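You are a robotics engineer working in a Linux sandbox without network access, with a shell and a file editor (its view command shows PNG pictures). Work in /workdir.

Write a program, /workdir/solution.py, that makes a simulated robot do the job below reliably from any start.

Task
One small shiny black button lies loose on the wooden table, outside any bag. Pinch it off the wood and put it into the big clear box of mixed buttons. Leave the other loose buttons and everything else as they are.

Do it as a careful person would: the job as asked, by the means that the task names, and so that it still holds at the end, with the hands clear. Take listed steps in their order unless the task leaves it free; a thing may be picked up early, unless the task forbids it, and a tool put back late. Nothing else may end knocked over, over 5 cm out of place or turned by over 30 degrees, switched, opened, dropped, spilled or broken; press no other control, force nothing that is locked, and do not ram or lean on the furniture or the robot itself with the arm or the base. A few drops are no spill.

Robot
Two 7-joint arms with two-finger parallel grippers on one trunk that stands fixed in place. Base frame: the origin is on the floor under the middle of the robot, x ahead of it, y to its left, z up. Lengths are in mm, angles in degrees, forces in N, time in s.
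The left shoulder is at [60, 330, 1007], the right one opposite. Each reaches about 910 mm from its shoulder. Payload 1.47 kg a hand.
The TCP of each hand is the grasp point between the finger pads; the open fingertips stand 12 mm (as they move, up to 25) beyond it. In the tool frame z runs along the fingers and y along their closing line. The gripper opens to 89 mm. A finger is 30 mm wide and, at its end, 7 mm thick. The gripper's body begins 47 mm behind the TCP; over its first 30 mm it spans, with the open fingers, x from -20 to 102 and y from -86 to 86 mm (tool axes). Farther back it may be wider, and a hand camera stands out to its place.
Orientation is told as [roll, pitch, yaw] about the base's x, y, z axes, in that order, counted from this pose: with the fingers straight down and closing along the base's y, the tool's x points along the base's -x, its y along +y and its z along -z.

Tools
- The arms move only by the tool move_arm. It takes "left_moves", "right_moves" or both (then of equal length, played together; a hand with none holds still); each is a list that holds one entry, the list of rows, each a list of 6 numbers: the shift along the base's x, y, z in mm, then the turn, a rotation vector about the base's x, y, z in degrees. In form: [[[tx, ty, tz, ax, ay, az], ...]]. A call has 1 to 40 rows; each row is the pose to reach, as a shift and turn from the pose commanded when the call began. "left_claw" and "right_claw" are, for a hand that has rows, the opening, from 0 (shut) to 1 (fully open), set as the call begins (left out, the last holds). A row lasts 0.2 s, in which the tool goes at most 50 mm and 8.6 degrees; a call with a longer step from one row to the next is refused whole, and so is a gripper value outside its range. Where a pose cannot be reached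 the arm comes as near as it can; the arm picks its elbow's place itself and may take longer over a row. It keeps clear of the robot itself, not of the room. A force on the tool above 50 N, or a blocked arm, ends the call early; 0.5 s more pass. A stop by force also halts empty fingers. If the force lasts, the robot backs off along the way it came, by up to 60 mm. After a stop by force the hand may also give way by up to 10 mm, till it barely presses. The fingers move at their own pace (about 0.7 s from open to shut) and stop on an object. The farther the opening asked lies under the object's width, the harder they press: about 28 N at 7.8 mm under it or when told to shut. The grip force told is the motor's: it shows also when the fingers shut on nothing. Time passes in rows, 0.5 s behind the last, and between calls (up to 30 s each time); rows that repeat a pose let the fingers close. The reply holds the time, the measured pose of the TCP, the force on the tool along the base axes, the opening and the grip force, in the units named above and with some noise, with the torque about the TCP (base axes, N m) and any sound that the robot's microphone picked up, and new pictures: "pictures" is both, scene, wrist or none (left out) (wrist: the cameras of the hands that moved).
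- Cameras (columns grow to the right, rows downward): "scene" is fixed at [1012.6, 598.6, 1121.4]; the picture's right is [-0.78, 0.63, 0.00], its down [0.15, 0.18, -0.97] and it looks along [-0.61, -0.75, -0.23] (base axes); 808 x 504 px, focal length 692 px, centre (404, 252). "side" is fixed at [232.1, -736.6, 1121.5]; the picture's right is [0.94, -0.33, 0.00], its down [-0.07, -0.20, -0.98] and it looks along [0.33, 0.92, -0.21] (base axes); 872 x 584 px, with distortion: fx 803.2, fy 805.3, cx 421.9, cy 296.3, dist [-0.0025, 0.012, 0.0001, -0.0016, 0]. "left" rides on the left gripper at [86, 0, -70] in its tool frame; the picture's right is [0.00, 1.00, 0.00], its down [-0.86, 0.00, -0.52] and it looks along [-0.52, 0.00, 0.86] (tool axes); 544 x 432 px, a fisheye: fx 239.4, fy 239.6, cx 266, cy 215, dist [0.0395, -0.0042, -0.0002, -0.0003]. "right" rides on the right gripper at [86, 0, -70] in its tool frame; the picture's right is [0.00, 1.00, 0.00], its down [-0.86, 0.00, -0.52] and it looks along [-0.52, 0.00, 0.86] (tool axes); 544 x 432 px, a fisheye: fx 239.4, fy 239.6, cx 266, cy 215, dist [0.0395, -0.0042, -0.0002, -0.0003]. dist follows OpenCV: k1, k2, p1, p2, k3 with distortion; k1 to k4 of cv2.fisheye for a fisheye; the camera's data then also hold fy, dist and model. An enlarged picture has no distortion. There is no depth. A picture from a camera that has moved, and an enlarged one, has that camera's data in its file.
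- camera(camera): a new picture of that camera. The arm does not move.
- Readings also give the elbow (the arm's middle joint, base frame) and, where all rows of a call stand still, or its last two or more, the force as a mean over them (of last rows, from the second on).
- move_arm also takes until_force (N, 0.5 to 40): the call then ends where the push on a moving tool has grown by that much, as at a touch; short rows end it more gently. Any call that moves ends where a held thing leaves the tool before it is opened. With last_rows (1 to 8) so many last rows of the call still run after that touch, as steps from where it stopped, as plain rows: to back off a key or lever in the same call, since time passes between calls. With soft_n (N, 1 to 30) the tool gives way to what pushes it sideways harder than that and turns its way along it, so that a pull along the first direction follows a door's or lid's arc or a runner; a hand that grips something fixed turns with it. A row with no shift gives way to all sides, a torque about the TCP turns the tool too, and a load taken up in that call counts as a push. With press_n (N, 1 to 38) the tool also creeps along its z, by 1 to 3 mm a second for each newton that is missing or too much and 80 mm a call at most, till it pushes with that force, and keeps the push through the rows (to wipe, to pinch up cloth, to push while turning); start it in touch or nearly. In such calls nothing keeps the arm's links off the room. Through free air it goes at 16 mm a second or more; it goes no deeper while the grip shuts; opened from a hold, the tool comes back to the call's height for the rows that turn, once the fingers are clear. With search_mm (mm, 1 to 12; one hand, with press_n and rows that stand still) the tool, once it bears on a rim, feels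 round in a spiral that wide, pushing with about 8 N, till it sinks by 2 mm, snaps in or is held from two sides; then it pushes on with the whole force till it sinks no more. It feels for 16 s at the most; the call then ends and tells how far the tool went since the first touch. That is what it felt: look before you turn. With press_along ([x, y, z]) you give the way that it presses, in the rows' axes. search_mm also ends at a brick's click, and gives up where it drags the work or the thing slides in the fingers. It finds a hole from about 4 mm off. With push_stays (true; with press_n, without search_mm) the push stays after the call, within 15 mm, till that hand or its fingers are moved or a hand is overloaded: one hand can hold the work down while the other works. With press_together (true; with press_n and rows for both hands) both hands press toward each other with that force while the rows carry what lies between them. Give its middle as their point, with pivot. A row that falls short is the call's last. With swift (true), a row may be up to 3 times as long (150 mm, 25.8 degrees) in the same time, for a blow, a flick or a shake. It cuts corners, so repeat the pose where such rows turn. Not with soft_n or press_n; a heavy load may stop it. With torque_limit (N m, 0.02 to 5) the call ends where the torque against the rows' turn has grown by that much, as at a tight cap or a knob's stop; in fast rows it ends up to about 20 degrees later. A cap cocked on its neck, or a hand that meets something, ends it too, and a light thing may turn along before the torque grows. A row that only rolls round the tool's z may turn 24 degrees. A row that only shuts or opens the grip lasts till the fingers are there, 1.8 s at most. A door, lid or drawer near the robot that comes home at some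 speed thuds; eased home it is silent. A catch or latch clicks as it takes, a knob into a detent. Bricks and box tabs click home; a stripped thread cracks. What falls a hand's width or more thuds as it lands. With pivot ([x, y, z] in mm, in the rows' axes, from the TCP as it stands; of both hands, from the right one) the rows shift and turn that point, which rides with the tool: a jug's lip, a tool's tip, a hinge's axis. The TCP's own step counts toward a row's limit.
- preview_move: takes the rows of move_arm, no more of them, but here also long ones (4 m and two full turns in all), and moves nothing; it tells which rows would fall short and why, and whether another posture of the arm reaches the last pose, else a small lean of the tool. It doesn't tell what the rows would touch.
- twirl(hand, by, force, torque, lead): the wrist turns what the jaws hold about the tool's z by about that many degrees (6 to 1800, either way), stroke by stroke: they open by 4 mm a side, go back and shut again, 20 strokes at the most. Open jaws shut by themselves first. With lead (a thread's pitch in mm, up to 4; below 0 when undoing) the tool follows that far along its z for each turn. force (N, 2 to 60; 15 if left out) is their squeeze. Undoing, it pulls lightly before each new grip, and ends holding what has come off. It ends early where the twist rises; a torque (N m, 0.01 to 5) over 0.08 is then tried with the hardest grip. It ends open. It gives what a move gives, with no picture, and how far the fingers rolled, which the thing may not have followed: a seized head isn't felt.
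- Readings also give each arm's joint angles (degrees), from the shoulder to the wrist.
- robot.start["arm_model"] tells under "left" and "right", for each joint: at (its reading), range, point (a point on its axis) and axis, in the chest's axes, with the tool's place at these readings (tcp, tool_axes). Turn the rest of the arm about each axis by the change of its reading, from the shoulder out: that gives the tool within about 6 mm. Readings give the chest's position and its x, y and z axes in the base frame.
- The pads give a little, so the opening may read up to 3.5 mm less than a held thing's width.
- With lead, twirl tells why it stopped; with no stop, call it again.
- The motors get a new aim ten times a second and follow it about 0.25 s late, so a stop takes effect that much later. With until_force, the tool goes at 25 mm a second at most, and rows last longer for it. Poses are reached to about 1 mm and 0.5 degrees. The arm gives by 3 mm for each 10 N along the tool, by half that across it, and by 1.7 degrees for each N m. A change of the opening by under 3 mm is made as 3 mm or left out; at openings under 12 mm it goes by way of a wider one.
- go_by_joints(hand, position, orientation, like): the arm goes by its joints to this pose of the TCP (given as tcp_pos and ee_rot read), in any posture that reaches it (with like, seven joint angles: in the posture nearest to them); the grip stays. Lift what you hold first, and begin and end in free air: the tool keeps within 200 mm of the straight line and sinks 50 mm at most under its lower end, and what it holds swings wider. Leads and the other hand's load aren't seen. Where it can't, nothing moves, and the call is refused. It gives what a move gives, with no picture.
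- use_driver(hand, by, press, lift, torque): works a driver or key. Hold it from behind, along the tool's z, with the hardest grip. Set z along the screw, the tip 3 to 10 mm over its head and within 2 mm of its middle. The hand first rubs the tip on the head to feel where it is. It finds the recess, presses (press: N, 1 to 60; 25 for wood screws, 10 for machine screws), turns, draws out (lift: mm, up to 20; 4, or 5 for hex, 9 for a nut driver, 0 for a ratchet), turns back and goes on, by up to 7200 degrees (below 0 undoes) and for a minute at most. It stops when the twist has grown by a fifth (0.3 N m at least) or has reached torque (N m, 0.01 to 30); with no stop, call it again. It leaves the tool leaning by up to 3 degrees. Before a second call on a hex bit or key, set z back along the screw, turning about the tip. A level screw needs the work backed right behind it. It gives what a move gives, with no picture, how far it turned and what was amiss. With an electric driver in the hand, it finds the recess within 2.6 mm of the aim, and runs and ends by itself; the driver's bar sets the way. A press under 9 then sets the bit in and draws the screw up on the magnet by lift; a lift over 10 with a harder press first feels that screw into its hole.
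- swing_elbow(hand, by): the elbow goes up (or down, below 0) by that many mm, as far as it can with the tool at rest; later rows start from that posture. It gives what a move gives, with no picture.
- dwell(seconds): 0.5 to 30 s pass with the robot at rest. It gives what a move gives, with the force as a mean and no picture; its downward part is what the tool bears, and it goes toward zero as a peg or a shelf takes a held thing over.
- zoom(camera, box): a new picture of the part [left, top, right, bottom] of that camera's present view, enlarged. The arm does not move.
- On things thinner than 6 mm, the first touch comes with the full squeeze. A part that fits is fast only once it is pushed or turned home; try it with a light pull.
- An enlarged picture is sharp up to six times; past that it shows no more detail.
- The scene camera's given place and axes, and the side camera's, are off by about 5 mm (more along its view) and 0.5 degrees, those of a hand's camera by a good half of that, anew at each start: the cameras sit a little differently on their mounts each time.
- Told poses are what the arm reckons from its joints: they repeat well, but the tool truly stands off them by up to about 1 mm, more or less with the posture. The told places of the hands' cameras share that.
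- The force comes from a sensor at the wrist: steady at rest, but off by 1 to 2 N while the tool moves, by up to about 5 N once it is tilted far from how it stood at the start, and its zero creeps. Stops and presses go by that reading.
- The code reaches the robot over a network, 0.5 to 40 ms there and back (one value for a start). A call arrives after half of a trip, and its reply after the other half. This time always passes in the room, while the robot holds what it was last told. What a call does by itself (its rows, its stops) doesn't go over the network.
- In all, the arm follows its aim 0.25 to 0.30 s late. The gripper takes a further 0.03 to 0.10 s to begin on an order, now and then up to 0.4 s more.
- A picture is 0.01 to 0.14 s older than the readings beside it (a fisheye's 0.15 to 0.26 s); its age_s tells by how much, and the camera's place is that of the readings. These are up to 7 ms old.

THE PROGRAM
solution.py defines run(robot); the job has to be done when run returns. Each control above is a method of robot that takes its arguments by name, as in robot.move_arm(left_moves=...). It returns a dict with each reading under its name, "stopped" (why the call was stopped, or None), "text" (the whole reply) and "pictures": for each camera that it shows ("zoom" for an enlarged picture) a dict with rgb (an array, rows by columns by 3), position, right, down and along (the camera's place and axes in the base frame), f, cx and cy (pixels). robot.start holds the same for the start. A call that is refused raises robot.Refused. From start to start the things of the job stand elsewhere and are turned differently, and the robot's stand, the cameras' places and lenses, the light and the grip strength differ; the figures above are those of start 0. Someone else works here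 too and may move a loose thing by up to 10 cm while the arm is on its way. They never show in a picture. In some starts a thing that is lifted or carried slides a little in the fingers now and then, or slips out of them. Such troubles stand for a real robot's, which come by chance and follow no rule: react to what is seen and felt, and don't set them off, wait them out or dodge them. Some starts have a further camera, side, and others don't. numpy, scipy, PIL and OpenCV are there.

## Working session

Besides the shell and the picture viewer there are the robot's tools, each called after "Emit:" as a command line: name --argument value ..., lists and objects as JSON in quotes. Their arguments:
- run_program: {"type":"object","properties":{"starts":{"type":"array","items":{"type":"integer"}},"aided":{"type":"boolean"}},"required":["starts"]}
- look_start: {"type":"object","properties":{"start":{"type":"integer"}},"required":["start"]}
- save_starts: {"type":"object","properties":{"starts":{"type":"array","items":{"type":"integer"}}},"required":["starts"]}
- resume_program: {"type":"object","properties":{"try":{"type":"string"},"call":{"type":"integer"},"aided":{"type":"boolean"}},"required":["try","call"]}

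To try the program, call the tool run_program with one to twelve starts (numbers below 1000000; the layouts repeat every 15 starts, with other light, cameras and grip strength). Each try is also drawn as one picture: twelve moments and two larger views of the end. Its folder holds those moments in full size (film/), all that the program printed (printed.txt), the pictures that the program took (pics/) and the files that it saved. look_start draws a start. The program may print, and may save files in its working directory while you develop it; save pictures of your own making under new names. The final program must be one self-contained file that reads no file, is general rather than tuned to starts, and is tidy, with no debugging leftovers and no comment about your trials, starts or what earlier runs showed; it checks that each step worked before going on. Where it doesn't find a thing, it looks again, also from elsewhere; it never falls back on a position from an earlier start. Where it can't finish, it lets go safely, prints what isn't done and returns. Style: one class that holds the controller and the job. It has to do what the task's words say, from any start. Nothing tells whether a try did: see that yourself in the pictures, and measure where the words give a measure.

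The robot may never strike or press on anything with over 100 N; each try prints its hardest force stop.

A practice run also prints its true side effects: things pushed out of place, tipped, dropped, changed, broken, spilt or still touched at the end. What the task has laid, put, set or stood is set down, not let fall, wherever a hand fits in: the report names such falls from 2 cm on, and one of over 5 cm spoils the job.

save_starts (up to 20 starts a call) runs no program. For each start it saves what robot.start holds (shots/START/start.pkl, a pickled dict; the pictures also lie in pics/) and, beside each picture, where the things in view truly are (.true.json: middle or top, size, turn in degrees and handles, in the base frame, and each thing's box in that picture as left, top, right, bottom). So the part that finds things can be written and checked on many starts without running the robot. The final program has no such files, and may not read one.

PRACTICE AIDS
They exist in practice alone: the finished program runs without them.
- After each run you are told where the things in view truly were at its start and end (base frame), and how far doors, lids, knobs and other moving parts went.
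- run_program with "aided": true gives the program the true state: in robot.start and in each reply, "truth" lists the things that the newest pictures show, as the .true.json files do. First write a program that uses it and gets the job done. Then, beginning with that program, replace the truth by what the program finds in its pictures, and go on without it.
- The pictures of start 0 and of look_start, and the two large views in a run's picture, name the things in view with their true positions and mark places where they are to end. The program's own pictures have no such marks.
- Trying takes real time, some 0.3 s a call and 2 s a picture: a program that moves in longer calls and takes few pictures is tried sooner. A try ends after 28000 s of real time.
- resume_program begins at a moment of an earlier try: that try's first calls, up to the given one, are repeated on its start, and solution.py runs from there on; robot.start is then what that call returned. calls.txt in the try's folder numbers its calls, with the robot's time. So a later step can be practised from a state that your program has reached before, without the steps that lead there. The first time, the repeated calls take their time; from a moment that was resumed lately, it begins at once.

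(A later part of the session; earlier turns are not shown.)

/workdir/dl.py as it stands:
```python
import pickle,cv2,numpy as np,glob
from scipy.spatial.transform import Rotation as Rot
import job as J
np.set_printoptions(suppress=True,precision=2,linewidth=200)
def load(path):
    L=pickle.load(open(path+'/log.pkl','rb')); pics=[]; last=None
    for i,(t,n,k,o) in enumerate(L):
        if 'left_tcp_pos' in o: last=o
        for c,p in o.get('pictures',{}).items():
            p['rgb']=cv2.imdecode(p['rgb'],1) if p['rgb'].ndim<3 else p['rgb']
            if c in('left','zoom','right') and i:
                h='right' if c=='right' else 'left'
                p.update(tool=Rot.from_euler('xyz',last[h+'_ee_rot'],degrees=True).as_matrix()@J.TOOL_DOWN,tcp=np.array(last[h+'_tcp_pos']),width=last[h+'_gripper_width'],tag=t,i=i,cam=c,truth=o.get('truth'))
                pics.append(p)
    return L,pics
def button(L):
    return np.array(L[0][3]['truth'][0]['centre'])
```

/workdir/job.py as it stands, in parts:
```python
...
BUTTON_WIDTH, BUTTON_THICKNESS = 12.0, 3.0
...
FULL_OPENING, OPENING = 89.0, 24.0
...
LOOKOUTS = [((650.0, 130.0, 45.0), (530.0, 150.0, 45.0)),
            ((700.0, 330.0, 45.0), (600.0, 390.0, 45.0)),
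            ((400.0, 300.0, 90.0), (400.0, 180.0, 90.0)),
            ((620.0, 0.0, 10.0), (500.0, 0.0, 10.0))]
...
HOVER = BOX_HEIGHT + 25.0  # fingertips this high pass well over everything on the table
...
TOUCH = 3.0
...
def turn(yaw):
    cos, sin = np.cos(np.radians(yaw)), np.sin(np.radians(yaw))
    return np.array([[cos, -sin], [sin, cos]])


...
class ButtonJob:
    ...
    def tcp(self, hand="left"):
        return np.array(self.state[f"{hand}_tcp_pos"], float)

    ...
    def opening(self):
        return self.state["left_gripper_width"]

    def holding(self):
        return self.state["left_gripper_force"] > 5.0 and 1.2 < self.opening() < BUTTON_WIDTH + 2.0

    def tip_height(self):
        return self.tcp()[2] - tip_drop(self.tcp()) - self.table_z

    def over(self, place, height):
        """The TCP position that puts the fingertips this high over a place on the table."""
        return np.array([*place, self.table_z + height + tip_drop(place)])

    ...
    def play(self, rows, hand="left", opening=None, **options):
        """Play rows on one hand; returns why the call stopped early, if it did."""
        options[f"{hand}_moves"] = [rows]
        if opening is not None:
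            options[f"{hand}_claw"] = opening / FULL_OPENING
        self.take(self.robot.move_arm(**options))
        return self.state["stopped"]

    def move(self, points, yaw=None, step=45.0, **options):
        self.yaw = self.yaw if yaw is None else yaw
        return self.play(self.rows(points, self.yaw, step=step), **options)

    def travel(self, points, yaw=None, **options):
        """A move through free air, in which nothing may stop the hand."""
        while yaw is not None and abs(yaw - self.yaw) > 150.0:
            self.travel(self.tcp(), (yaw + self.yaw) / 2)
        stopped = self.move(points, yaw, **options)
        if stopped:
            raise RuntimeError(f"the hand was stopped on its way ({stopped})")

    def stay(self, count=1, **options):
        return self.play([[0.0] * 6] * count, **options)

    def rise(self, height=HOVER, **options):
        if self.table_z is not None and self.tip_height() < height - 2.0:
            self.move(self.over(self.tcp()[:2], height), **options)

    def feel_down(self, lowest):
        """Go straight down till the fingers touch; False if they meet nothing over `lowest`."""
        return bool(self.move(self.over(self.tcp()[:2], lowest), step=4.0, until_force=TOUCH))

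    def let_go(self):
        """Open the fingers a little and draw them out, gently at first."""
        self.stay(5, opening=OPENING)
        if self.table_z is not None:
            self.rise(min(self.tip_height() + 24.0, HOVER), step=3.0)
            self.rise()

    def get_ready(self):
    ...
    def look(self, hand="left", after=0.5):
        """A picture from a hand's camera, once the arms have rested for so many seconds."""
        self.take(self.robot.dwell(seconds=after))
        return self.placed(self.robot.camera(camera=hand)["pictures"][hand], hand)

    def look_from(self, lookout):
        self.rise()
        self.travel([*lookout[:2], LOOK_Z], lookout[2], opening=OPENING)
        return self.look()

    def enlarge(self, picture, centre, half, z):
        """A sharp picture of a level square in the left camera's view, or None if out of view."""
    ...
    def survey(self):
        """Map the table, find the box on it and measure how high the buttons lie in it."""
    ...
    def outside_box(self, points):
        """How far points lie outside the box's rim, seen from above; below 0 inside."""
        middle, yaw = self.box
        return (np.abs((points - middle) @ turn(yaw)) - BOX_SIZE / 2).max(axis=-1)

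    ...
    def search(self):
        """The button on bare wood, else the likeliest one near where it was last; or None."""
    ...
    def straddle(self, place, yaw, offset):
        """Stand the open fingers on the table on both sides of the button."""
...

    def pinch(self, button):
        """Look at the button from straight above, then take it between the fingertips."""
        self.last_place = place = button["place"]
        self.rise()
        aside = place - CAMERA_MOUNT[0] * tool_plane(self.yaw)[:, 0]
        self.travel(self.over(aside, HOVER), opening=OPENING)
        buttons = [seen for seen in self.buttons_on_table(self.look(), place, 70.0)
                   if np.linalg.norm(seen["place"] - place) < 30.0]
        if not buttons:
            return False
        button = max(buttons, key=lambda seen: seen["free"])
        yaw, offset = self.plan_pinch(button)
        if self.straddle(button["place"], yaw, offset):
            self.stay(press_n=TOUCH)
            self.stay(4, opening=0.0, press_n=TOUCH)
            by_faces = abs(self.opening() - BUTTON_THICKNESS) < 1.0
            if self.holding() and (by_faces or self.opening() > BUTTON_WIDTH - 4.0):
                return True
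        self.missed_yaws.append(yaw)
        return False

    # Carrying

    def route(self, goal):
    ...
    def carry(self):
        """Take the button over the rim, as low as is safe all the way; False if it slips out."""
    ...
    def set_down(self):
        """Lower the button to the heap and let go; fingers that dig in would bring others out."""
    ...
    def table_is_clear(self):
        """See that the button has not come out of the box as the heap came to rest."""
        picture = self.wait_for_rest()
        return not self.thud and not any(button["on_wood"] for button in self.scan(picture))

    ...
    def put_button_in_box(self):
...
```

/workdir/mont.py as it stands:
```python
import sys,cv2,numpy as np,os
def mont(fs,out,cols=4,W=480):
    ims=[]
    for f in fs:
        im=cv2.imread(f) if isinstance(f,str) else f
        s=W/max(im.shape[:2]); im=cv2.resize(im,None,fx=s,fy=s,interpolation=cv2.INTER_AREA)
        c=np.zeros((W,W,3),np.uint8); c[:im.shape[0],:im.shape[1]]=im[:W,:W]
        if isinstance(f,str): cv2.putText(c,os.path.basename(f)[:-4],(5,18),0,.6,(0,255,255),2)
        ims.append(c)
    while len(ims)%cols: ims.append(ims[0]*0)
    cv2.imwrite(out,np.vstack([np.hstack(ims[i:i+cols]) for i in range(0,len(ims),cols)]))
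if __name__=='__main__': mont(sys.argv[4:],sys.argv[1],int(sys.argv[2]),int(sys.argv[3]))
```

View /workdir/v/m.png

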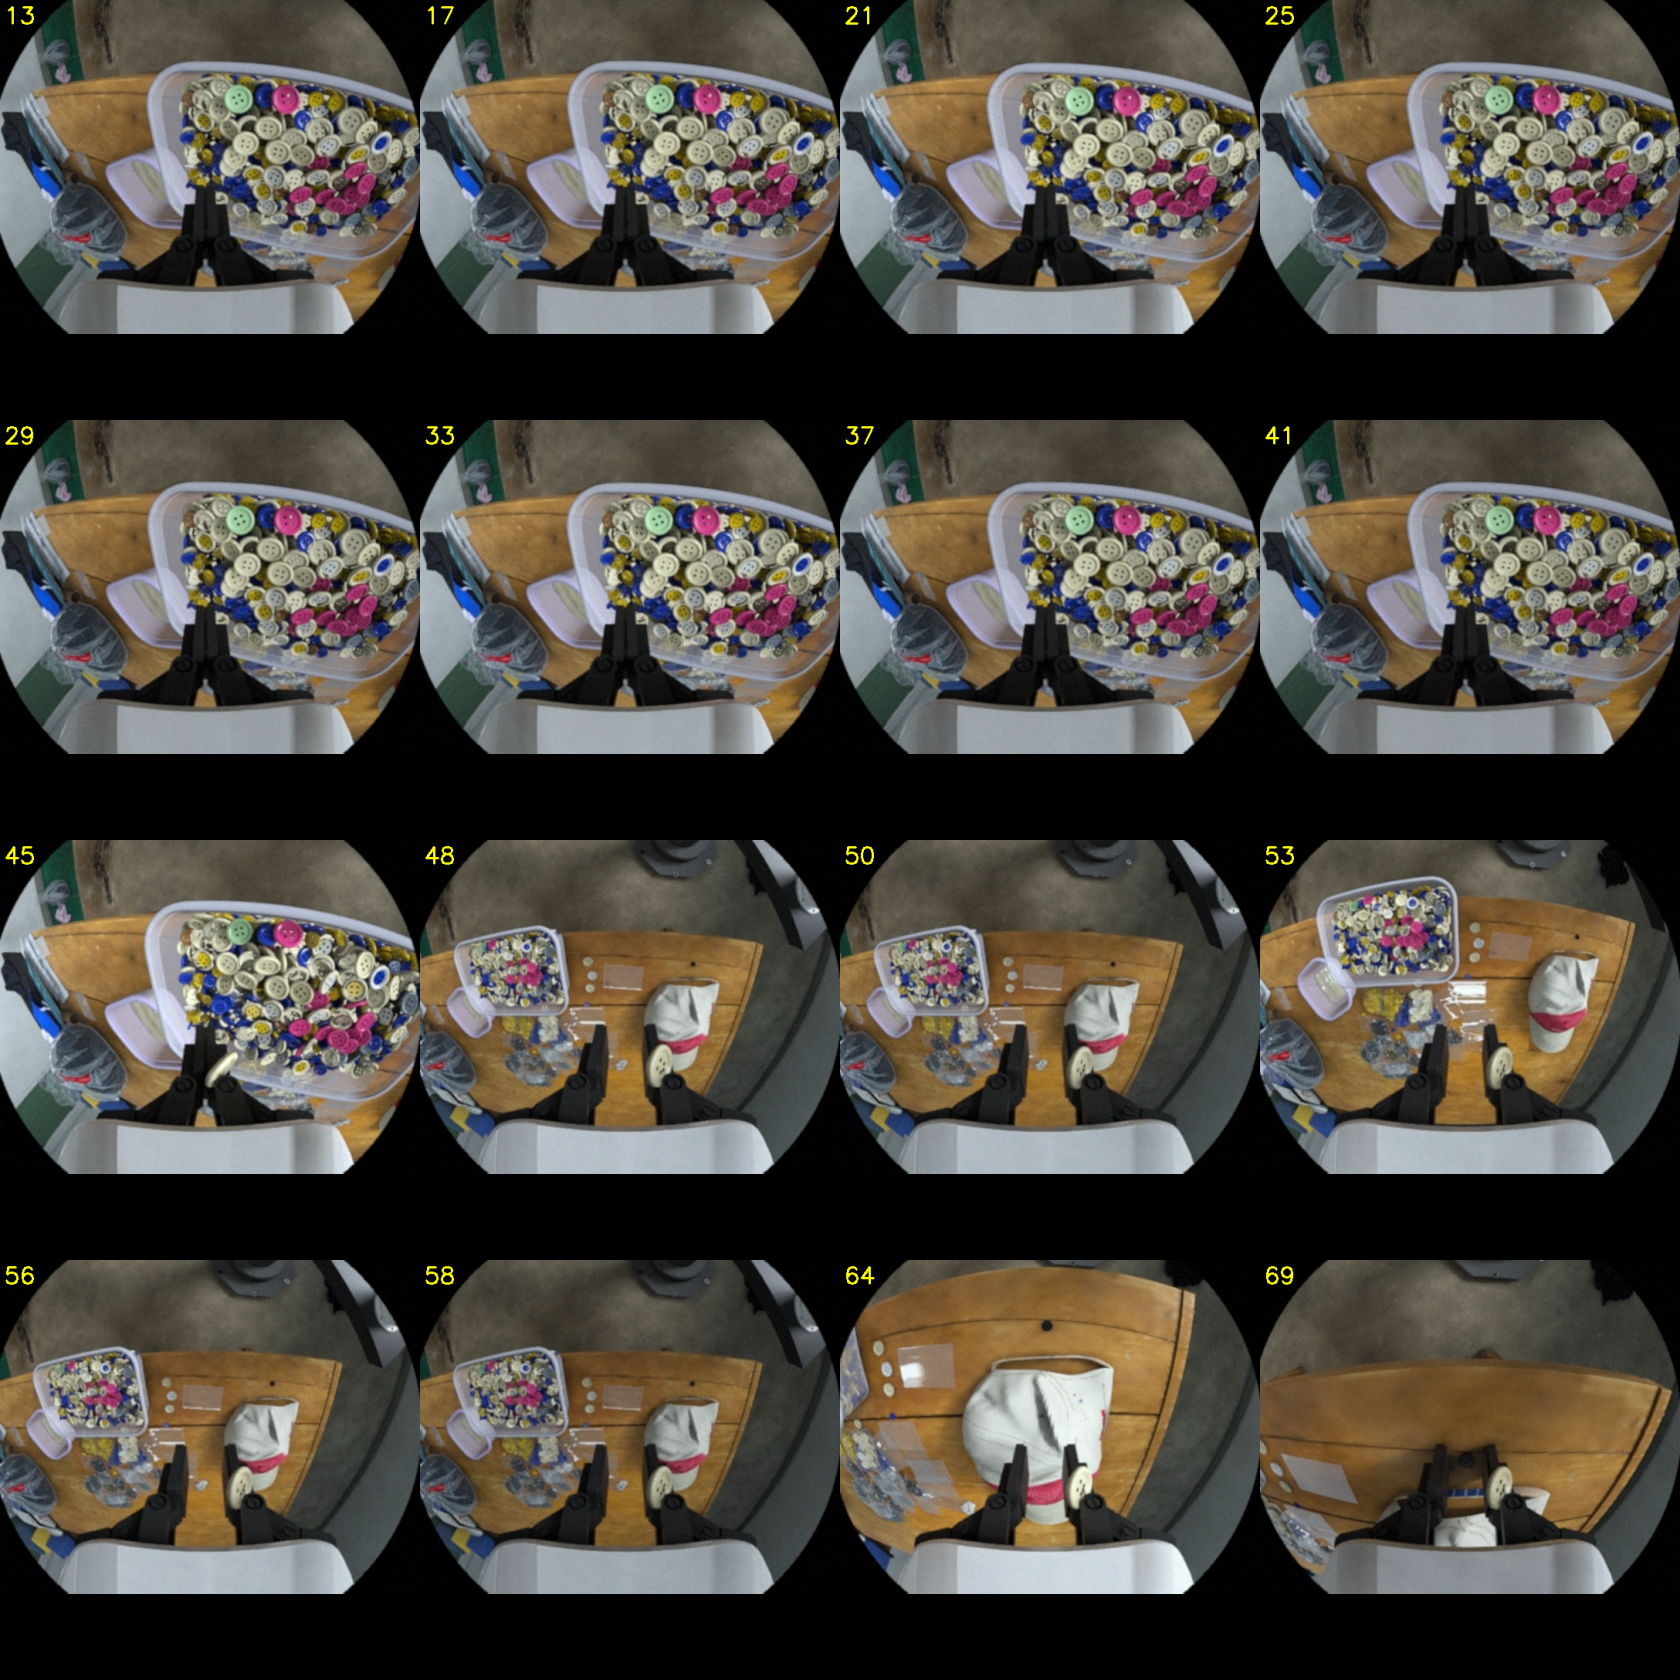

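```bash
cd /workdir; cat > t50.py <<'E'
from dl import *; from mont import mont
import sys
ims=[]
for r in sorted(glob.glob('runs/0[23]*')):
    if int(r[5:8])<25: continue
    try: L,P=load(r)
    except Exception as e: continue
    Q=[p for p in P if p['cam']=='left' and 'settle_heap/wait_for_rest' in p['tag']]
    if not Q: continue
    p=Q[0]; im=p['rgb'][215:400,150:390,::-1].copy()
    n=sum('settle_heap/feel_down' in t for t,_,_,_ in L)
    cv2.putText(im,r[5:].replace('start','')+f' n{n}',(2,15),0,.5,(0,255,255),2); ims.append(im)
print(len(ims))
mont(ims,'v/m.png',8,200)
E
python3 t50.py
```

```text
36
```

View /workdir/v/m.png

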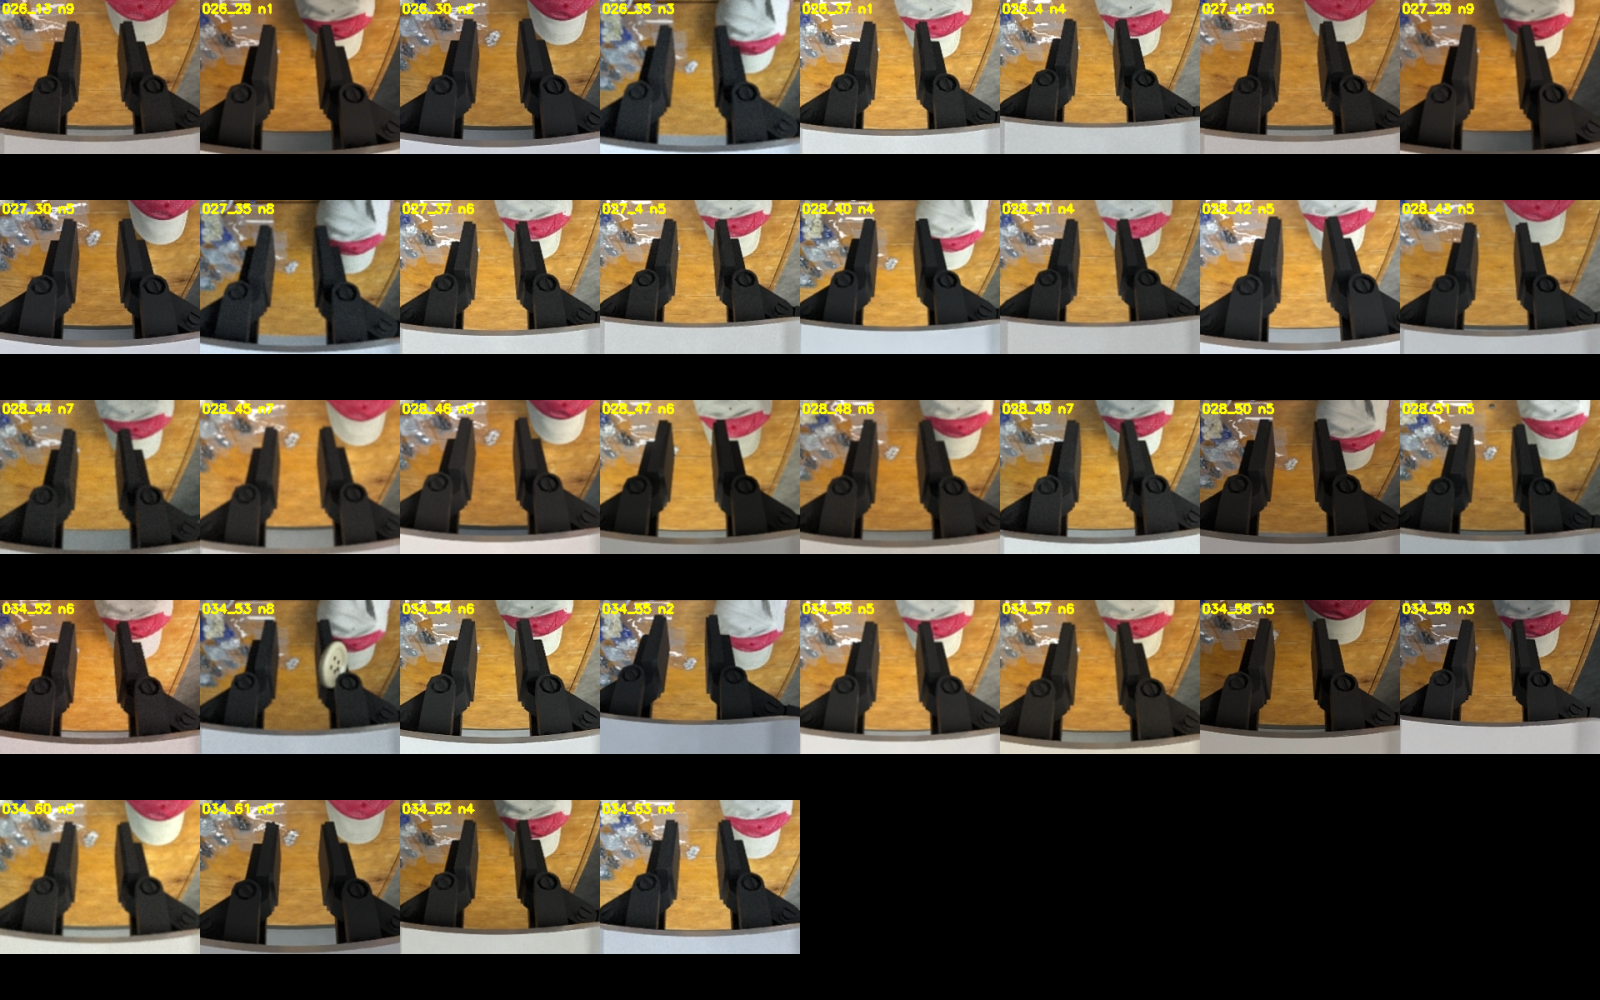

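```bash
cd /workdir; cat > t51.py <<'E'
import pickle,glob,numpy as np,job as J
np.set_printoptions(suppress=True,precision=0,linewidth=200)
n=0
for r in sorted(glob.glob('runs/0*')):
    try: L=pickle.load(open(r+'/log.pkl','rb'))
    except Exception: continue
    if len(L[0])!=4 or not L[0][3].get('truth'): continue
    box=[t for t in L[0][3]['truth'] if 'box' in t['name'] and t.get('size') and t['size'][0]>200]
    if not box: continue
    c=np.array(box[0]['centre'][:2]); R=J.turn(-44)
    for i,(t,nm,k,o) in enumerate(L):
        if 'left the tool' in (o.get('stopped') or ''):
            p=np.array(o['left_tcp_pos']); e=None
            for t2,n2,k2,o2 in L[i+1:i+30]:
                if 'pinch' in t2 and 'straddle' in t2: break
                b=[x['centre'] for x in o2.get('truth') or [] if x['name']=='small button' and x['size'][0]==12.0] if o2.get('pictures') else []
                if b: e=np.array(b[0]); break
            h=p[2]-765.3
            if h>20: print(r[5:],'h',round(h),'at',(p[:2]-c)@R,'end',None if e is None else ((e[:2]-c)@R,round(e[2]-740)))
            else: n+=1; print('   low',r[5:],'at',(p[:2]-c)@R,'d',None if e is None else (e[:2]-p[:2])@R)
E
python3 t51.py; grep -n "route\|carry" runs/034_start54/log.txt | cut -c1-700
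```

```text
002_start0 h 24 at [-313.   23.] end (array([-312.,   24.]), 1)
   low 004_start1 at [-376.   20.] d [75. -4.]
004_start4 h 30 at [-374.   29.] end (array([-374.,   29.]), 1)
004_start4 h 99 at [-104.  -10.] end (array([-103.,    3.]), 43)
008_start19 h 88 at [-287.   12.] end None
008_start7 h 89 at [-157.  -18.] end None
010_start4 h 87 at [-102.   17.] end (array([-94.,  53.]), 46)
013_start26 h 87 at [-85.  -0.] end (array([-110.,    1.]), 15)
   low 014_start4 at [-274.    6.] d [-27. -12.]
015_start4 h 85 at [-122.    5.] end (array([-161.,  129.]), 2)
023_start35 h 84 at [-28. -27.] end (array([-14., -34.]), 49)
023_start4 h 90 at [-0. 11.] end (array([18., 35.]), 58)
026_start30 h 85 at [0. 7.] end (array([16.,  3.]), 49)
   low 026_start35 at [-259.    1.] d [-23.  -5.]
026_start4 h 86 at [-33. -13.] end (array([-55.,  -4.]), 54)
027_start35 h 48 at [-195.    0.] end (array([-223.,    5.]), 1)
027_start35 h 84 at [-169.   -1.] end (array([-201.,    6.]), 1)
027_start35 h 83 at [-157.   -3.] end (array([-197.,  -10.]), 6)
028_start43 h 78 at [-7. 15.] end (array([-7., 27.]), 60)
028_start44 h 66 at [-180.   -1.] end (array([-193.,   -8.]), 1)
028_start51 h 72 at [-47.   9.] end (array([-63.,  10.]), 32)
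   low 034_start53 at [-274.    2.] d [-21. -36.]
034_start53 h 83 at [-161.   -6.] end (array([-165.,    1.]), 5)
034_start54 h 84 at [-129.   -5.] end (array([-143., -487.]), -739)
   low 034_start56 at [-353.    0.] d [-1. -0.]
034_start57 h 76 at [-16.   1.] end (array([-51.,  14.]), 40)
   low 034_start61 at [-310.    1.] d [-30.   7.]
87:68 w/carry/follow_box/look dwell  99.1  [425.5, 165.6, 765.4] 45.1 [-0.3, -0.1, 3.2] 12.0 28.3 
88:69 w/carry/follow_box/look camera  None       [([420.0, 160.0, 742.0], 2)]
90:   >> route [[426.0, 166.0, 775.0], [446.0, 164.0, 775.0], [463.0, 155.0, 775.0], [481.0, 144.0, 775.0], [496.0, 132.0, 775.0], [513.0, 119.0, 775.0], [528.0, 106.0, 775.0], [543.0, 93.0, 775.0], [558.0, 79.0, 775.0], [575.0, 64.0, 815.0], [589.0, 51.0, 836.0], [604.0, 36.0, 850.0], [619.0, 21.0, 850.0], [632.0, 8.0, 850.0], [649.0, -8.0, 850.0], [663.0, -22.0, 838.0], [677.0, -37.0, 839.0]] 
91:70 w/carry move_arm 18 103.7 stopped in row 15 (left hand): the held thing left the tool; the commanded  [625.4, 15.0, 848.8] 45.1 [0.0, -0.4, 0.4] 0.0 22.7 
92:   >> carry False h=84 w=0.0 out=-2 heap=63.0
```

```bash
cd /workdir; cp job.py job_v6.py; cat exp8.py | head -60; sed -n 40,50p runs/034_start53/calls.txt | cut -c1-200
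```

```text
def run(robot):
    j = ButtonJob(robot); j.get_ready(); j.survey()
    def b(): return np.array([t["centre"] for t in j.state["truth"] if t["name"]=="small button" and t["size"][0]==12.0][0])
    plan = j.plan_pinch
    def pp(x):
        r = plan(x); print("plan", int(r[0]), r[1], end=" "); return r
    j.plan_pinch = pp
    for out, side in ((52, -45), (40, -45), (30, -45), (24, -45), (23, -45), (23, -45), (None, None)):
        for _ in range(4):
            button = j.search()
            if not button: print("not found"); return
            print(f"out={j.outside_box(b()[:2]):.0f}", end=" ")
            ok = j.pinch(button); print(ok, f"h={j.tip_height():.0f} w={j.opening()} j7={j.state['left_joint angles'][6]} yaw={j.state['left_ee_rot'][2]}")
            if ok: break
            j.last_place = j.tcp()[:2]; j.let_go()
        else: return
        j.missed_yaws = []
        if out is None: break
        j.rise()
        goal = j.in_box(np.array([-131.0 - out, side]))
        j.travel(j.over(goal, HOVER), 315)
        j.feel_down(-20); j.last_place = j.tcp()[:2]; j.let_go()
        j.look_from(LOOKOUTS[0][1])
    print(j.carry(), j.state['left_joint angles'], j.state['left_ee_rot'], j.set_down(), j.table_is_clear())
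40 57.2 s dwell
41 57.2 s camera
42 60.4 s move_arm
43 61.5 s move_arm
44 62.5 s dwell
45 62.5 s camera
46 64.7 s move_arm
47 65.7 s dwell
48 65.8 s camera
49 81.3 s dwell
50 81.3 s camera
```

```bash
cd /workdir; cat > exp9.py <<'E'

def run(robot):
    j = ButtonJob(robot); j.state = robot.dwell(seconds=0.5); j.yaw = 45.0
    ims = []
    def snap(t):
        im = j.look(after=0.6)["rgb"][..., ::-1].copy(); cv2.putText(im, t, (5, 30), 0, 1, (0, 255, 255), 2); ims.append(im)
    snap("0")
    j.move(j.tcp() + [-45, 45, -10]); snap("mid")
    j.stay(5, opening=60.0); snap("open")
    j.stay(5, opening=0.0); snap("shut")
    for name, d in (("z", [0, 0, 25, 0, 0, 0]), ("x", [20, 20, 0, 0, 0, 0]), ("y", [20, -20, 0, 0, 0, 0]), ("r", [0, 0, 0, 0, 0, 24])):
        j.play([d, [0] * 6] * 4, swift=True); snap(name)
    cv2.imwrite("m.jpg", np.vstack([np.hstack(ims[:4]), np.hstack(ims[4:8])]))
E
cat job.py exp9.py > solution.py
```

```text
(no output)
```

Emit:
resume_program --try "034_start53" --call 45 --aided true

```text
start 53: the program ran to its end; ended at 86 s after 24 calls; force stops 0; side effects: none; picture: runs/035_start53/film.png
truly, at the start (base frame, mm): small button middle [450.0, 275.0, 741.0], turned -94.0 degrees; button box middle [722.0, 0.0, 779.0], turned -44.0 degrees; baseball cap middle [577.0, 387.0, 768.0]; large button middle [608.0, 114.0, 742.0], turned 52.0 degrees; large button middle [625.0, 142.0, 742.0], turned 12.0 degrees; zip bag middle [581.0, 195.0, 740.0]; large button middle [652.0, 158.0, 742.0], turned -28.0 degrees
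truly, at the end (base frame, mm): small button middle [450.0, 275.0, 741.0], turned -94.0 degrees; button box middle [722.0, 0.0, 779.0], turned -44.0 degrees; large button middle [778.0, 110.0, 742.0], turned 110.0 degrees; large button middle [608.0, 114.0, 742.0], turned 52.0 degrees; bag of small yellow buttons middle [892.0, 51.0, 749.0], turned -45.0 degrees; bag of small yellow buttons middle [878.0, 109.0, 752.0], turned -45.0 degrees; bag of large cream buttons middle [822.0, 154.0, 753.0], turned -45.0 degrees; large button middle [625.0, 142.0, 742.0], turned 12.0 degrees; large button middle [652.0, 158.0, 742.0], turned -28.0 degrees; small button middle [692.0, 179.0, 741.0], turned 79.0 degrees; new zip bag middle [921.0, -54.0, 745.0]; new zip bag middle [923.0, -51.0, 747.0]; new zip bag middle [924.0, -56.0, 744.0]; lilac tub middle [938.0, -60.0, 766.0], turned -18.0 degrees; bag of blue buttons middle [877.0, 139.0, 748.0], turned -45.0 degrees; new zip bag middle [930.0, -74.0, 746.0]
```

View /workdir/runs/035_start53/m.jpg

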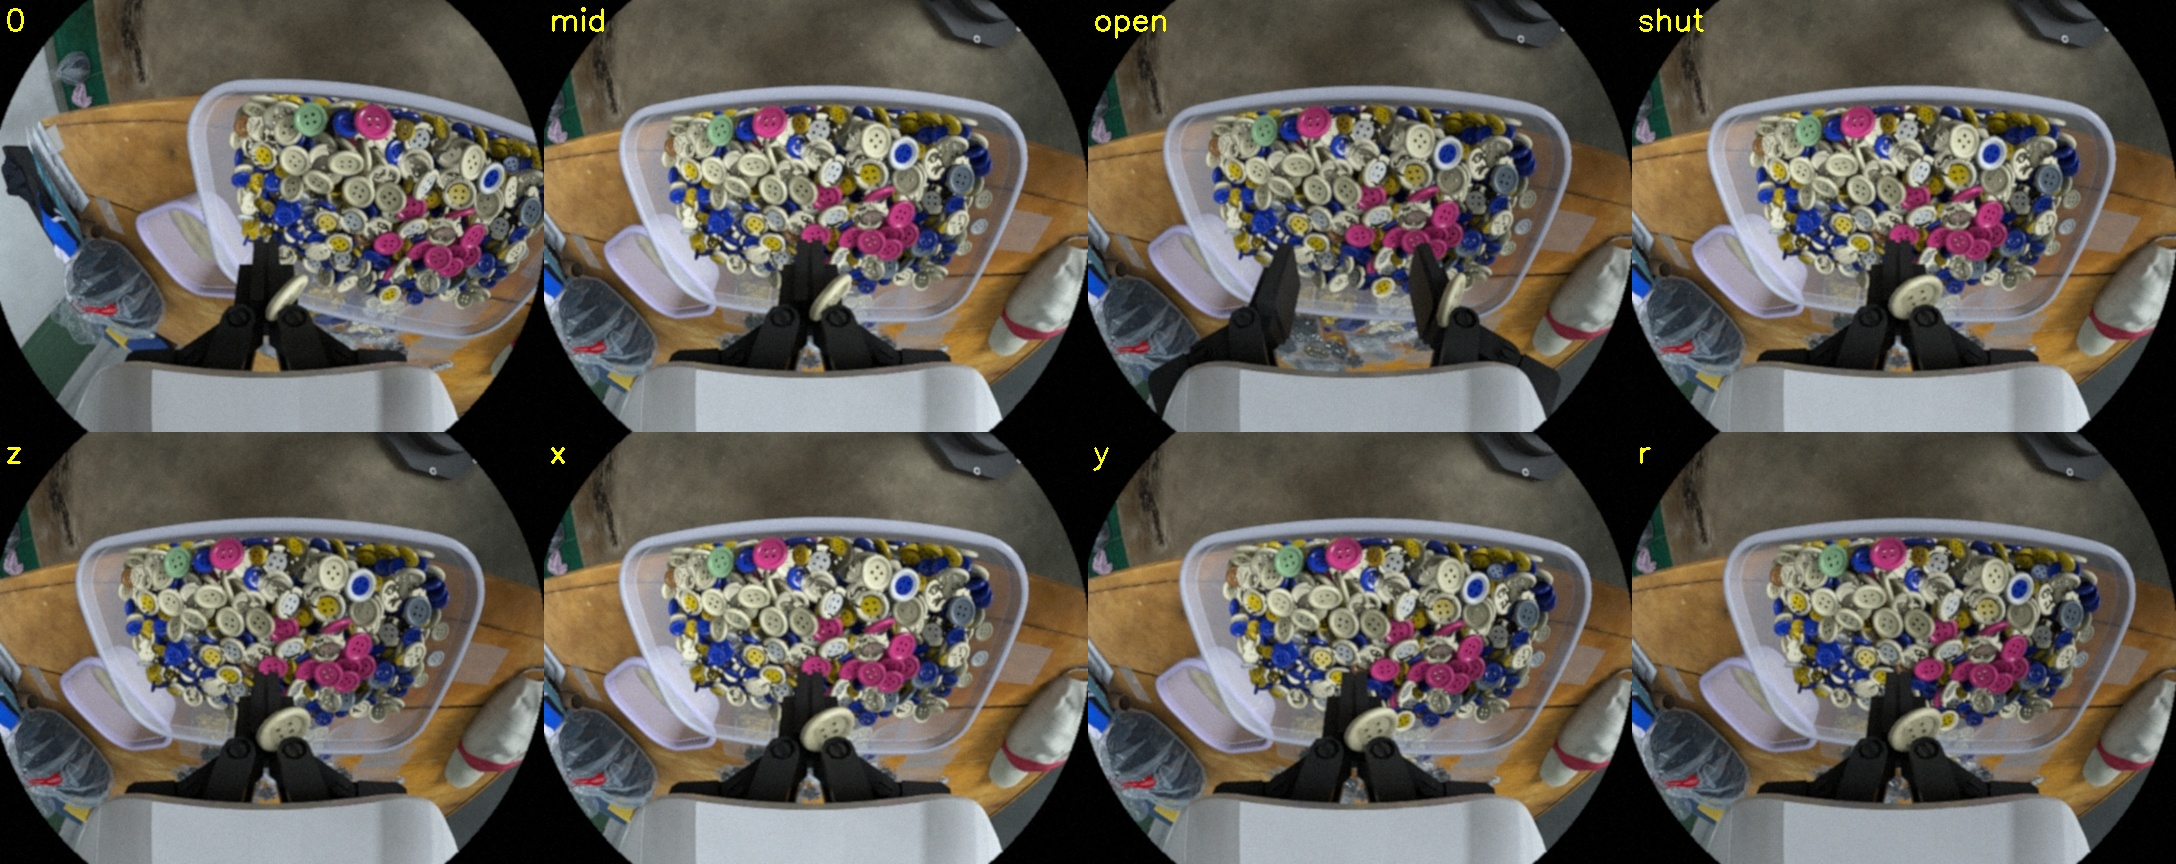

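```bash
cd /workdir; python3 - <<'E'
s=open('job.py').read()
old='''        if self.straddle(button["place"], yaw, offset):
            self.stay(press_n=TOUCH)
            self.stay(4, opening=0.0, press_n=TOUCH)
            by_faces = abs(self.opening() - BUTTON_THICKNESS) < 1.0
            if self.holding() and (by_faces or self.opening() > BUTTON_WIDTH - 4.0):
                return True
        self.missed_yaws.append(yaw)
        return False
'''
new='''        if self.straddle(button["place"], yaw, offset):
            self.squeeze()
            if self.opening() > BUTTON_WIDTH + 6.0:
                self.step_up()
                self.squeeze()
            by_faces = abs(self.opening() - BUTTON_THICKNESS) < 1.0
            if self.holding() and (by_faces or self.opening() > BUTTON_WIDTH - 4.0):
                return True
        self.missed_yaws.append(yaw)
        return False
'''
assert old in s; s=s.replace(old,new)
old='''    def pinch(self, button):
'''
new='''    def squeeze(self):
        """Shut the fingers while they bear lightly on what is under them."""
        self.stay(press_n=TOUCH)
        self.stay(4, opening=0.0, press_n=TOUCH)

    def step_up(self):
        """Stand the fingertips on a larger button that the black one lies on."""
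        self.stay(4, opening=OPENING)
        self.move(self.over(self.tcp()[:2], 2 * BUTTON_THICKNESS))
        self.stay(4, opening=BUTTON_WIDTH + 3.0)
        self.feel_down(0.0)

    def pinch(self, button):
'''
s=s.replace(old,new)
open('job.py','w').write(s)
E
cat > exp10.py <<'E'

def run(robot):
    j = ButtonJob(robot); j.state = robot.dwell(seconds=0.5); j.yaw = 45.0
    j.last_place = j.tcp()[:2]
    j.survey()
    for n in ("squeeze", "step_up", "pinch", "carry", "set_down"):
        def w(*a, g=getattr(j, n), n=n):
            r = g(*a); b = [t["centre"] for t in j.state.get("truth", []) if "button" in t["name"] and t["name"].startswith(("small", "large")) and np.linalg.norm(np.array(t["centre"][:2]) - j.tcp()[:2]) < 40]
            print(n, r, f"h={j.tip_height():.1f} w={j.opening()}", b); return r
        setattr(j, n, w)
    j.put_button_in_box()
E
cat job.py exp10.py > solution.py
```

```text
(no output)
```

Emit:
resume_program --try "034_start53" --call 97 --aided true

```text
start 53: the program crashed; ended at 179 s after 88 calls; force stops 0; side effects: none; picture: runs/036_start53/film.png
truly, at the start (base frame, mm): small button middle [450.0, 275.0, 741.0], turned -94.0 degrees; button box middle [722.0, 0.0, 779.0], turned -44.0 degrees; baseball cap middle [577.0, 387.0, 768.0]; large button middle [608.0, 114.0, 742.0], turned 52.0 degrees; large button middle [625.0, 142.0, 742.0], turned 12.0 degrees; zip bag middle [581.0, 195.0, 740.0]; large button middle [652.0, 158.0, 742.0], turned -28.0 degrees
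truly, at the end (base frame, mm): button box middle [722.0, 0.0, 779.0], turned -44.0 degrees; large button middle [608.0, 114.0, 742.0], turned 52.0 degrees; large button middle [625.0, 142.0, 742.0], turned 12.0 degrees; zip bag middle [581.0, 195.0, 740.0]; large button middle [652.0, 158.0, 742.0], turned -28.0 degrees; small button middle [692.0, 179.0, 741.0], turned 79.0 degrees; large button middle [778.0, 110.0, 742.0], turned 110.0 degrees; zip bag middle [720.0, 204.0, 741.0]
Traceback (most recent call last):
  File "solution.py", line 774, in run
    j.put_button_in_box()
    ~~~~~~~~~~~~~~~~~~~^^
  File "solution.py", line 732, in put_button_in_box
    raise RuntimeError("no loose black button was found on the table")
RuntimeError: no loose black button was found on the table
```

```bash
cd /workdir; ls runs/036_start53/pics | head -30; sed -n 70,104p runs/036_start53/calls.txt | tr '\n' ';'; f=$(ls runs/036_start53/pics/*zoom.png | head -8); python3 mont.py v/m.png 4 400 $f
```

```text
121_left.json
121_left.png
124_left.json
124_left.png
127_left.json
127_left.png
128_zoom.json
128_zoom.png
129_zoom.json
129_zoom.png
130_zoom.json
130_zoom.png
131_zoom.json
131_zoom.png
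132_zoom.json
132_zoom.png
133_zoom.json
133_zoom.png
136_left.json
136_left.png
137_zoom.json
137_zoom.png
138_zoom.json
138_zoom.png
139_zoom.json
139_zoom.png
140_zoom.json
140_zoom.png
141_zoom.json
141_zoom.png
70 98.8 s zoom;71 99.7 s move_arm;72 101.2 s move_arm;73 102.2 s dwell;74 102.2 s camera;75 107.7 s move_arm;76 109.4 s move_arm;77 111.8 s move_arm;78 112.7 s move_arm;79 113.7 s dwell;80 113.8 s camera;81 113.8 s zoom;82 114.8 s move_arm;83 115.8 s dwell;84 115.8 s camera;85 115.9 s zoom;86 117.8 s move_arm;87 124.8 s move_arm;88 125.8 s dwell;89 125.8 s camera;90 125.8 s zoom;91 126.7 s move_arm;92 128.2 s move_arm;93 129.2 s dwell;94 129.2 s camera;95 132.1 s move_arm;96 134.0 s move_arm;97 136.1 s move_arm;98 137.2 s dwell;99 139.7 s move_arm;100 140.7 s dwell;101 140.8 s camera;102 142.1 s move_arm;103 143.1 s dwell;104 143.1 s camera;
```

View /workdir/v/m.png

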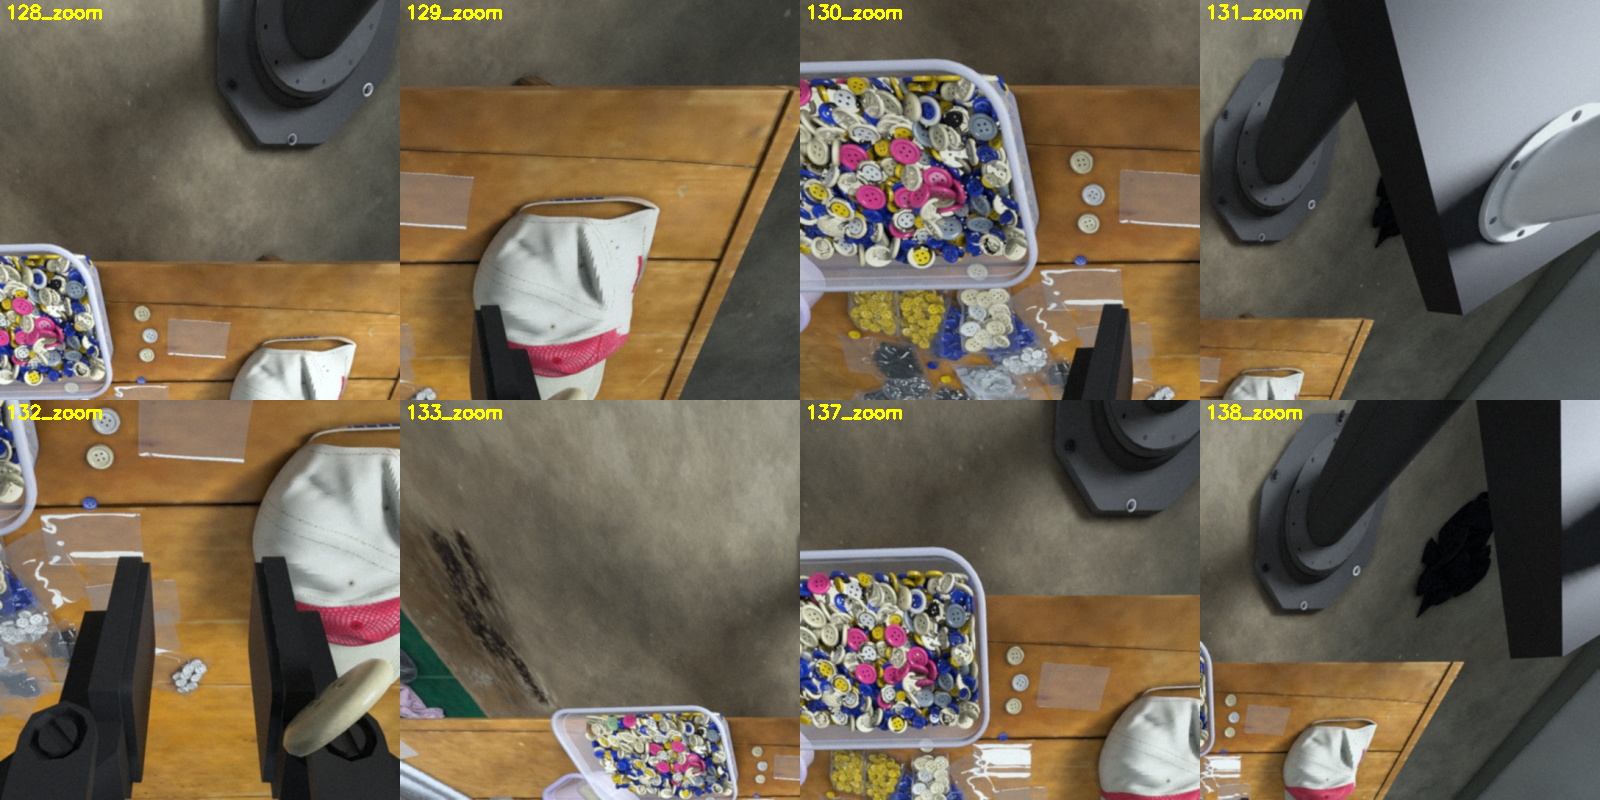

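```bash
cd /workdir; cat > exp10.py <<'E'

def run(robot):
    j = ButtonJob(robot); j.get_ready(); j.survey()
    T = {}
    def upd():
        j.look()
    def b():
        r = robot.camera(camera="left")["truth"]
        x = [t["centre"] for t in r if t["name"]=="small button" and t["size"][0]==12.0]
        return np.array(x[0]) if x else None
    big = [np.array(t["centre"][:2]) for t in robot.camera(camera="left")["truth"] if t["name"] == "large button"]
    big = sorted([p for p in big if j.outside_box(p) > 20 and ((p - j.box[0]) @ turn(j.box[1]))[0] < -140], key=lambda p: p[0])[:3]
    print(big)
    su = j.step_up
    def w(): w0 = j.opening(); su(); print(f"[step {w0} h={j.tip_height():.1f} w={j.opening()}]", end=" ")
    j.step_up = w
    k = 0
    for goal, d in ((big[0], (2, -2)), (big[1], (0, 0)), (big[2], (-3, 0)), (big[1], (3, 3)), (None, None)):
        for _ in range(4):
            button = j.search()
            if not button:
                print("not found", b()); p = j.look_from(LOOKOUTS[0][0]); z = j.enlarge(p, j.last_place, 60.0, j.table_z); k += 1
                pickle.dump((z, j.last_place, j.table_z), open(f"nf{k}.pkl", "wb"))
                button = {"place": j.last_place}
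                return
            print(f"free={button['free']:.2f} {b()}", end=" ")
            ok = j.pinch(button); print(ok, f"h={j.tip_height():.1f} w={j.opening()} yaw={j.state['left_ee_rot'][2]}")
            if ok: break
            j.last_place = j.tcp()[:2]; j.let_go()
        else: return
        j.missed_yaws = []
        if goal is None: break
        off = b()[:2] - j.tcp()[:2]; y0 = j.yaw
        j.rise()
        off = turn(315 - y0) @ off
        j.travel(j.over(goal + d - off, HOVER), 315)
        j.feel_down(-20); j.last_place = goal + d; j.let_go()
        j.look_from(LOOKOUTS[0][1])
    print(j.carry(), j.set_down(), j.table_is_clear())
import pickle
E
cat job.py exp10.py > solution.py
```

```text
(no output)
```

Emit:
run_program --starts '[52,55]' --aided true

```text
start 52: the program crashed; ended at 41 s after 32 calls; force stops 0; side effects: button black was dropped, not set down; small button was let fall 10 cm into its place; picture: runs/037_start52/film.png
truly, at the start (base frame, mm): small button middle [407.0, 206.0, 741.0], turned -171.0 degrees; button box middle [722.0, -71.0, 779.0], turned -44.0 degrees; baseball cap middle [578.0, 316.0, 768.0]; zip bag middle [581.0, 124.0, 740.0]; zip bag middle [752.0, 209.0, 741.0]; large button middle [652.0, 87.0, 742.0], turned -28.0 degrees; large button middle [625.0, 71.0, 742.0], turned 12.0 degrees; large button middle [608.0, 43.0, 742.0], turned 52.0 degrees; small button middle [692.0, 108.0, 741.0], turned 79.0 degrees; zip bag middle [752.0, 191.0, 740.0]; zip bag middle [720.0, 133.0, 741.0]; zip bag middle [784.0, 235.0, 742.0]
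truly, at the end (base frame, mm): small button middle [412.0, 234.0, 741.0], turned 19.0 degrees; button box middle [722.0, -71.0, 779.0], turned -44.0 degrees; baseball cap middle [578.0, 316.0, 768.0]; zip bag middle [581.0, 124.0, 740.0]; large button middle [625.0, 71.0, 742.0], turned 12.0 degrees; large button middle [608.0, 43.0, 742.0], turned 52.0 degrees; large button middle [652.0, 87.0, 742.0], turned -28.0 degrees; small button middle [692.0, 108.0, 741.0], turned 79.0 degrees; zip bag middle [720.0, 133.0, 741.0]; zip bag middle [752.0, 209.0, 741.0]; zip bag middle [752.0, 191.0, 740.0]; zip bag middle [784.0, 235.0, 742.0]; zip bag middle [776.0, 124.0, 743.0]; bag of a few white buttons middle [803.0, 285.0, 743.0], turned -45.0 degrees; large button middle [778.0, 39.0, 742.0], turned 110.0 degrees; bag of large cream buttons middle [822.0, 83.0, 753.0], turned -45.0 degrees
[array([608.,  43.]), array([625.,  71.]), array([652.,  87.])]
free=1.00 [407. 206. 741.] True h=0.0 w=12.1 yaw=45.4
Traceback (most recent call last):
  File "solution.py", line 799, in run
    j.travel(j.over(goal + d - off, HOVER), 315)
    ~~~~~~~~^^^^^^^^^^^^^^^^^^^^^^^^^^^^^^^^^^^^
  File "solution.py", line 369, in travel
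    self.travel(self.tcp(), (yaw + self.yaw) / 2)
    ~~~~~~~~~~~^^^^^^^^^^^^^^^^^^^^^^^^^^^^^^^^^^
  File "solution.py", line 372, in travel
    raise RuntimeError(f"the hand was stopped on its way ({stopped})")
RuntimeError: the hand was stopped on its way (stopped in row 17 (left hand): the held thing left the tool; the commanded pose is now the measured one)

start 55: the program ran to its end; ended at 317 s after 452 calls; force stops 0; side effects: none; picture: runs/037_start55/film.png
truly, at the start (base frame, mm): small button middle [428.0, 274.0, 741.0], turned 79.0 degrees; button box middle [722.0, 0.0, 779.0], turned -44.0 degrees; large button middle [608.0, 114.0, 742.0], turned 52.0 degrees
truly, at the end (base frame, mm): small button middle [616.0, 128.0, 745.0], turned -17.0 degrees; button box middle [722.0, 0.0, 779.0], turned -44.0 degrees; large button middle [649.0, 156.0, 742.0], turned -27.0 degrees; large button middle [622.0, 136.0, 742.0], turned 10.0 degrees; large button middle [609.0, 113.0, 742.0], turned 52.0 degrees; small button middle [692.0, 179.0, 741.0], turned 79.0 degrees; zip bag middle [581.0, 195.0, 740.0]; zip bag middle [720.0, 204.0, 741.0]; large button middle [778.0, 110.0, 742.0], turned 110.0 degrees; zip bag middle [776.0, 194.0, 743.0]; bag of large cream buttons middle [822.0, 154.0, 753.0], turned -45.0 degrees; zip bag middle [752.0, 262.0, 740.0]; zip bag middle [752.0, 279.0, 741.0]; bag of blue buttons middle [839.0, 187.0, 746.0], turned -45.0 degrees; bag of small white buttons middle [848.0, 230.0, 753.0], turned -45.0 degrees; bag of small yellow buttons middle [878.0, 109.0, 752.0], turned -45.0 degrees
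[array([608., 114.]), array([625., 142.]), array([652., 157.])]
free=1.00 [428. 274. 741.] True h=-0.2 w=12.1 yaw=45.4
free=0.72 [611. 111. 745.] False h=6.6 w=23.6 yaw=-45.1
free=0.70 [611. 111. 745.] [step 20.9 h=3.5 w=14.4] True h=3.5 w=12.1 yaw=-45.0
free=0.77 [625. 142. 745.] False h=2.0 w=0.0 yaw=-45.1
not found [616. 128. 745.]
```

```bash
cd /workdir; cat t37.py | head -40; python3 - <<'E'
import pickle,cv2
z,p,tz=pickle.load(open('runs/037_start55/nf1.pkl','rb'))
cv2.imwrite('v/m.png',z['rgb'][...,::-1]); print(z['rgb'].shape,p,tz)
E
nproc
```

```text
from dl import *
import job_v4 as OLD, sys, pickle
from multiprocessing import Pool
def centre_half(p):
    # where the middle ray of the enlarged picture meets the table
    pos=np.array(p['position']); H,W=p['rgb'].shape[:2]
    pts=[]
    for u,v in ((W/2,H/2),(0,H/2),(W,H/2),(W/2,0),(W/2,H)):
        d=np.array(p['along'])+np.array(p['right'])*(u-p['cx'])/p['f']+np.array(p['down'])*(v-p['cy'])/p['f']
        t=(743-pos[2])/min(d[2],-.05); pts.append((pos+t*d)[:2])
    pts=np.array(pts); return pts[0], float(np.clip(np.linalg.norm(pts[1:]-pts[0],axis=1).min(),70,130))
def one(r):
    try: L,P=load(r)
    except Exception: return []
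    out=[]
    box=np.array([t for t in L[0][3]['truth'] if t['name']=='button box'][0]['centre'][:2]) if any(t['name']=='button box' for t in L[0][3]['truth']) else None
    if box is None: return []
    for p in P:
        if p['cam']!='zoom' or 'buttons_on_table' not in p['tag']: continue
        b=[t for t in (p['truth'] or []) if t['name']=='small button' and t['size'][0]==12]
        b=b[0] if b else None
        c,h=centre_half(p); res=[]
        for M in (OLD,J):
            f=M.black_buttons(p,c,h,740.)
            f=[x for x in f if (np.abs((x['place']-box)@J.turn(-44))-J.BOX_SIZE/2).max()>-10]
            t=[x for x in f if b and np.linalg.norm(x['place']-b['centre'][:2])<22]
            res.append((t,[x for x in f if not any(x is y for y in t)]))
        out.append((r[5:],p['i'],'pinch' in p['tag'],b,res))
    return out
if __name__=='__main__':
    cv2.setNumThreads(1)
    R=sum(Pool(4).map(one,sorted(glob.glob('runs/0*'))),[])
    pickle.dump(R,open('cmp.pkl','wb'))
    for k,n in enumerate(('old','new')):
        print(n,'true',sum(bool(r[4][k][0]) for r in R),'false',sum(len(r[4][k][1]) for r in R),'false on wood',sum(x['on_wood'] for r in R for x in r[4][k][1]))
    for r in R:
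        o,n=r[4]
        if bool(o[0])!=bool(n[0]) or (r[3] and r[3]['tilt']>30 and r[2]): print(r[:3],r[3]['centre'],r[3]['tilt'],[[(x.get('on_edge'),round(np.degrees(np.arctan2(*x['axis'][::-1]))%180)) for x in m[0]] for m in (o,n)])
    for r in R:
        for k in (0,1):
(544, 544, 3) [635.9 134.1] 743.5
2
```

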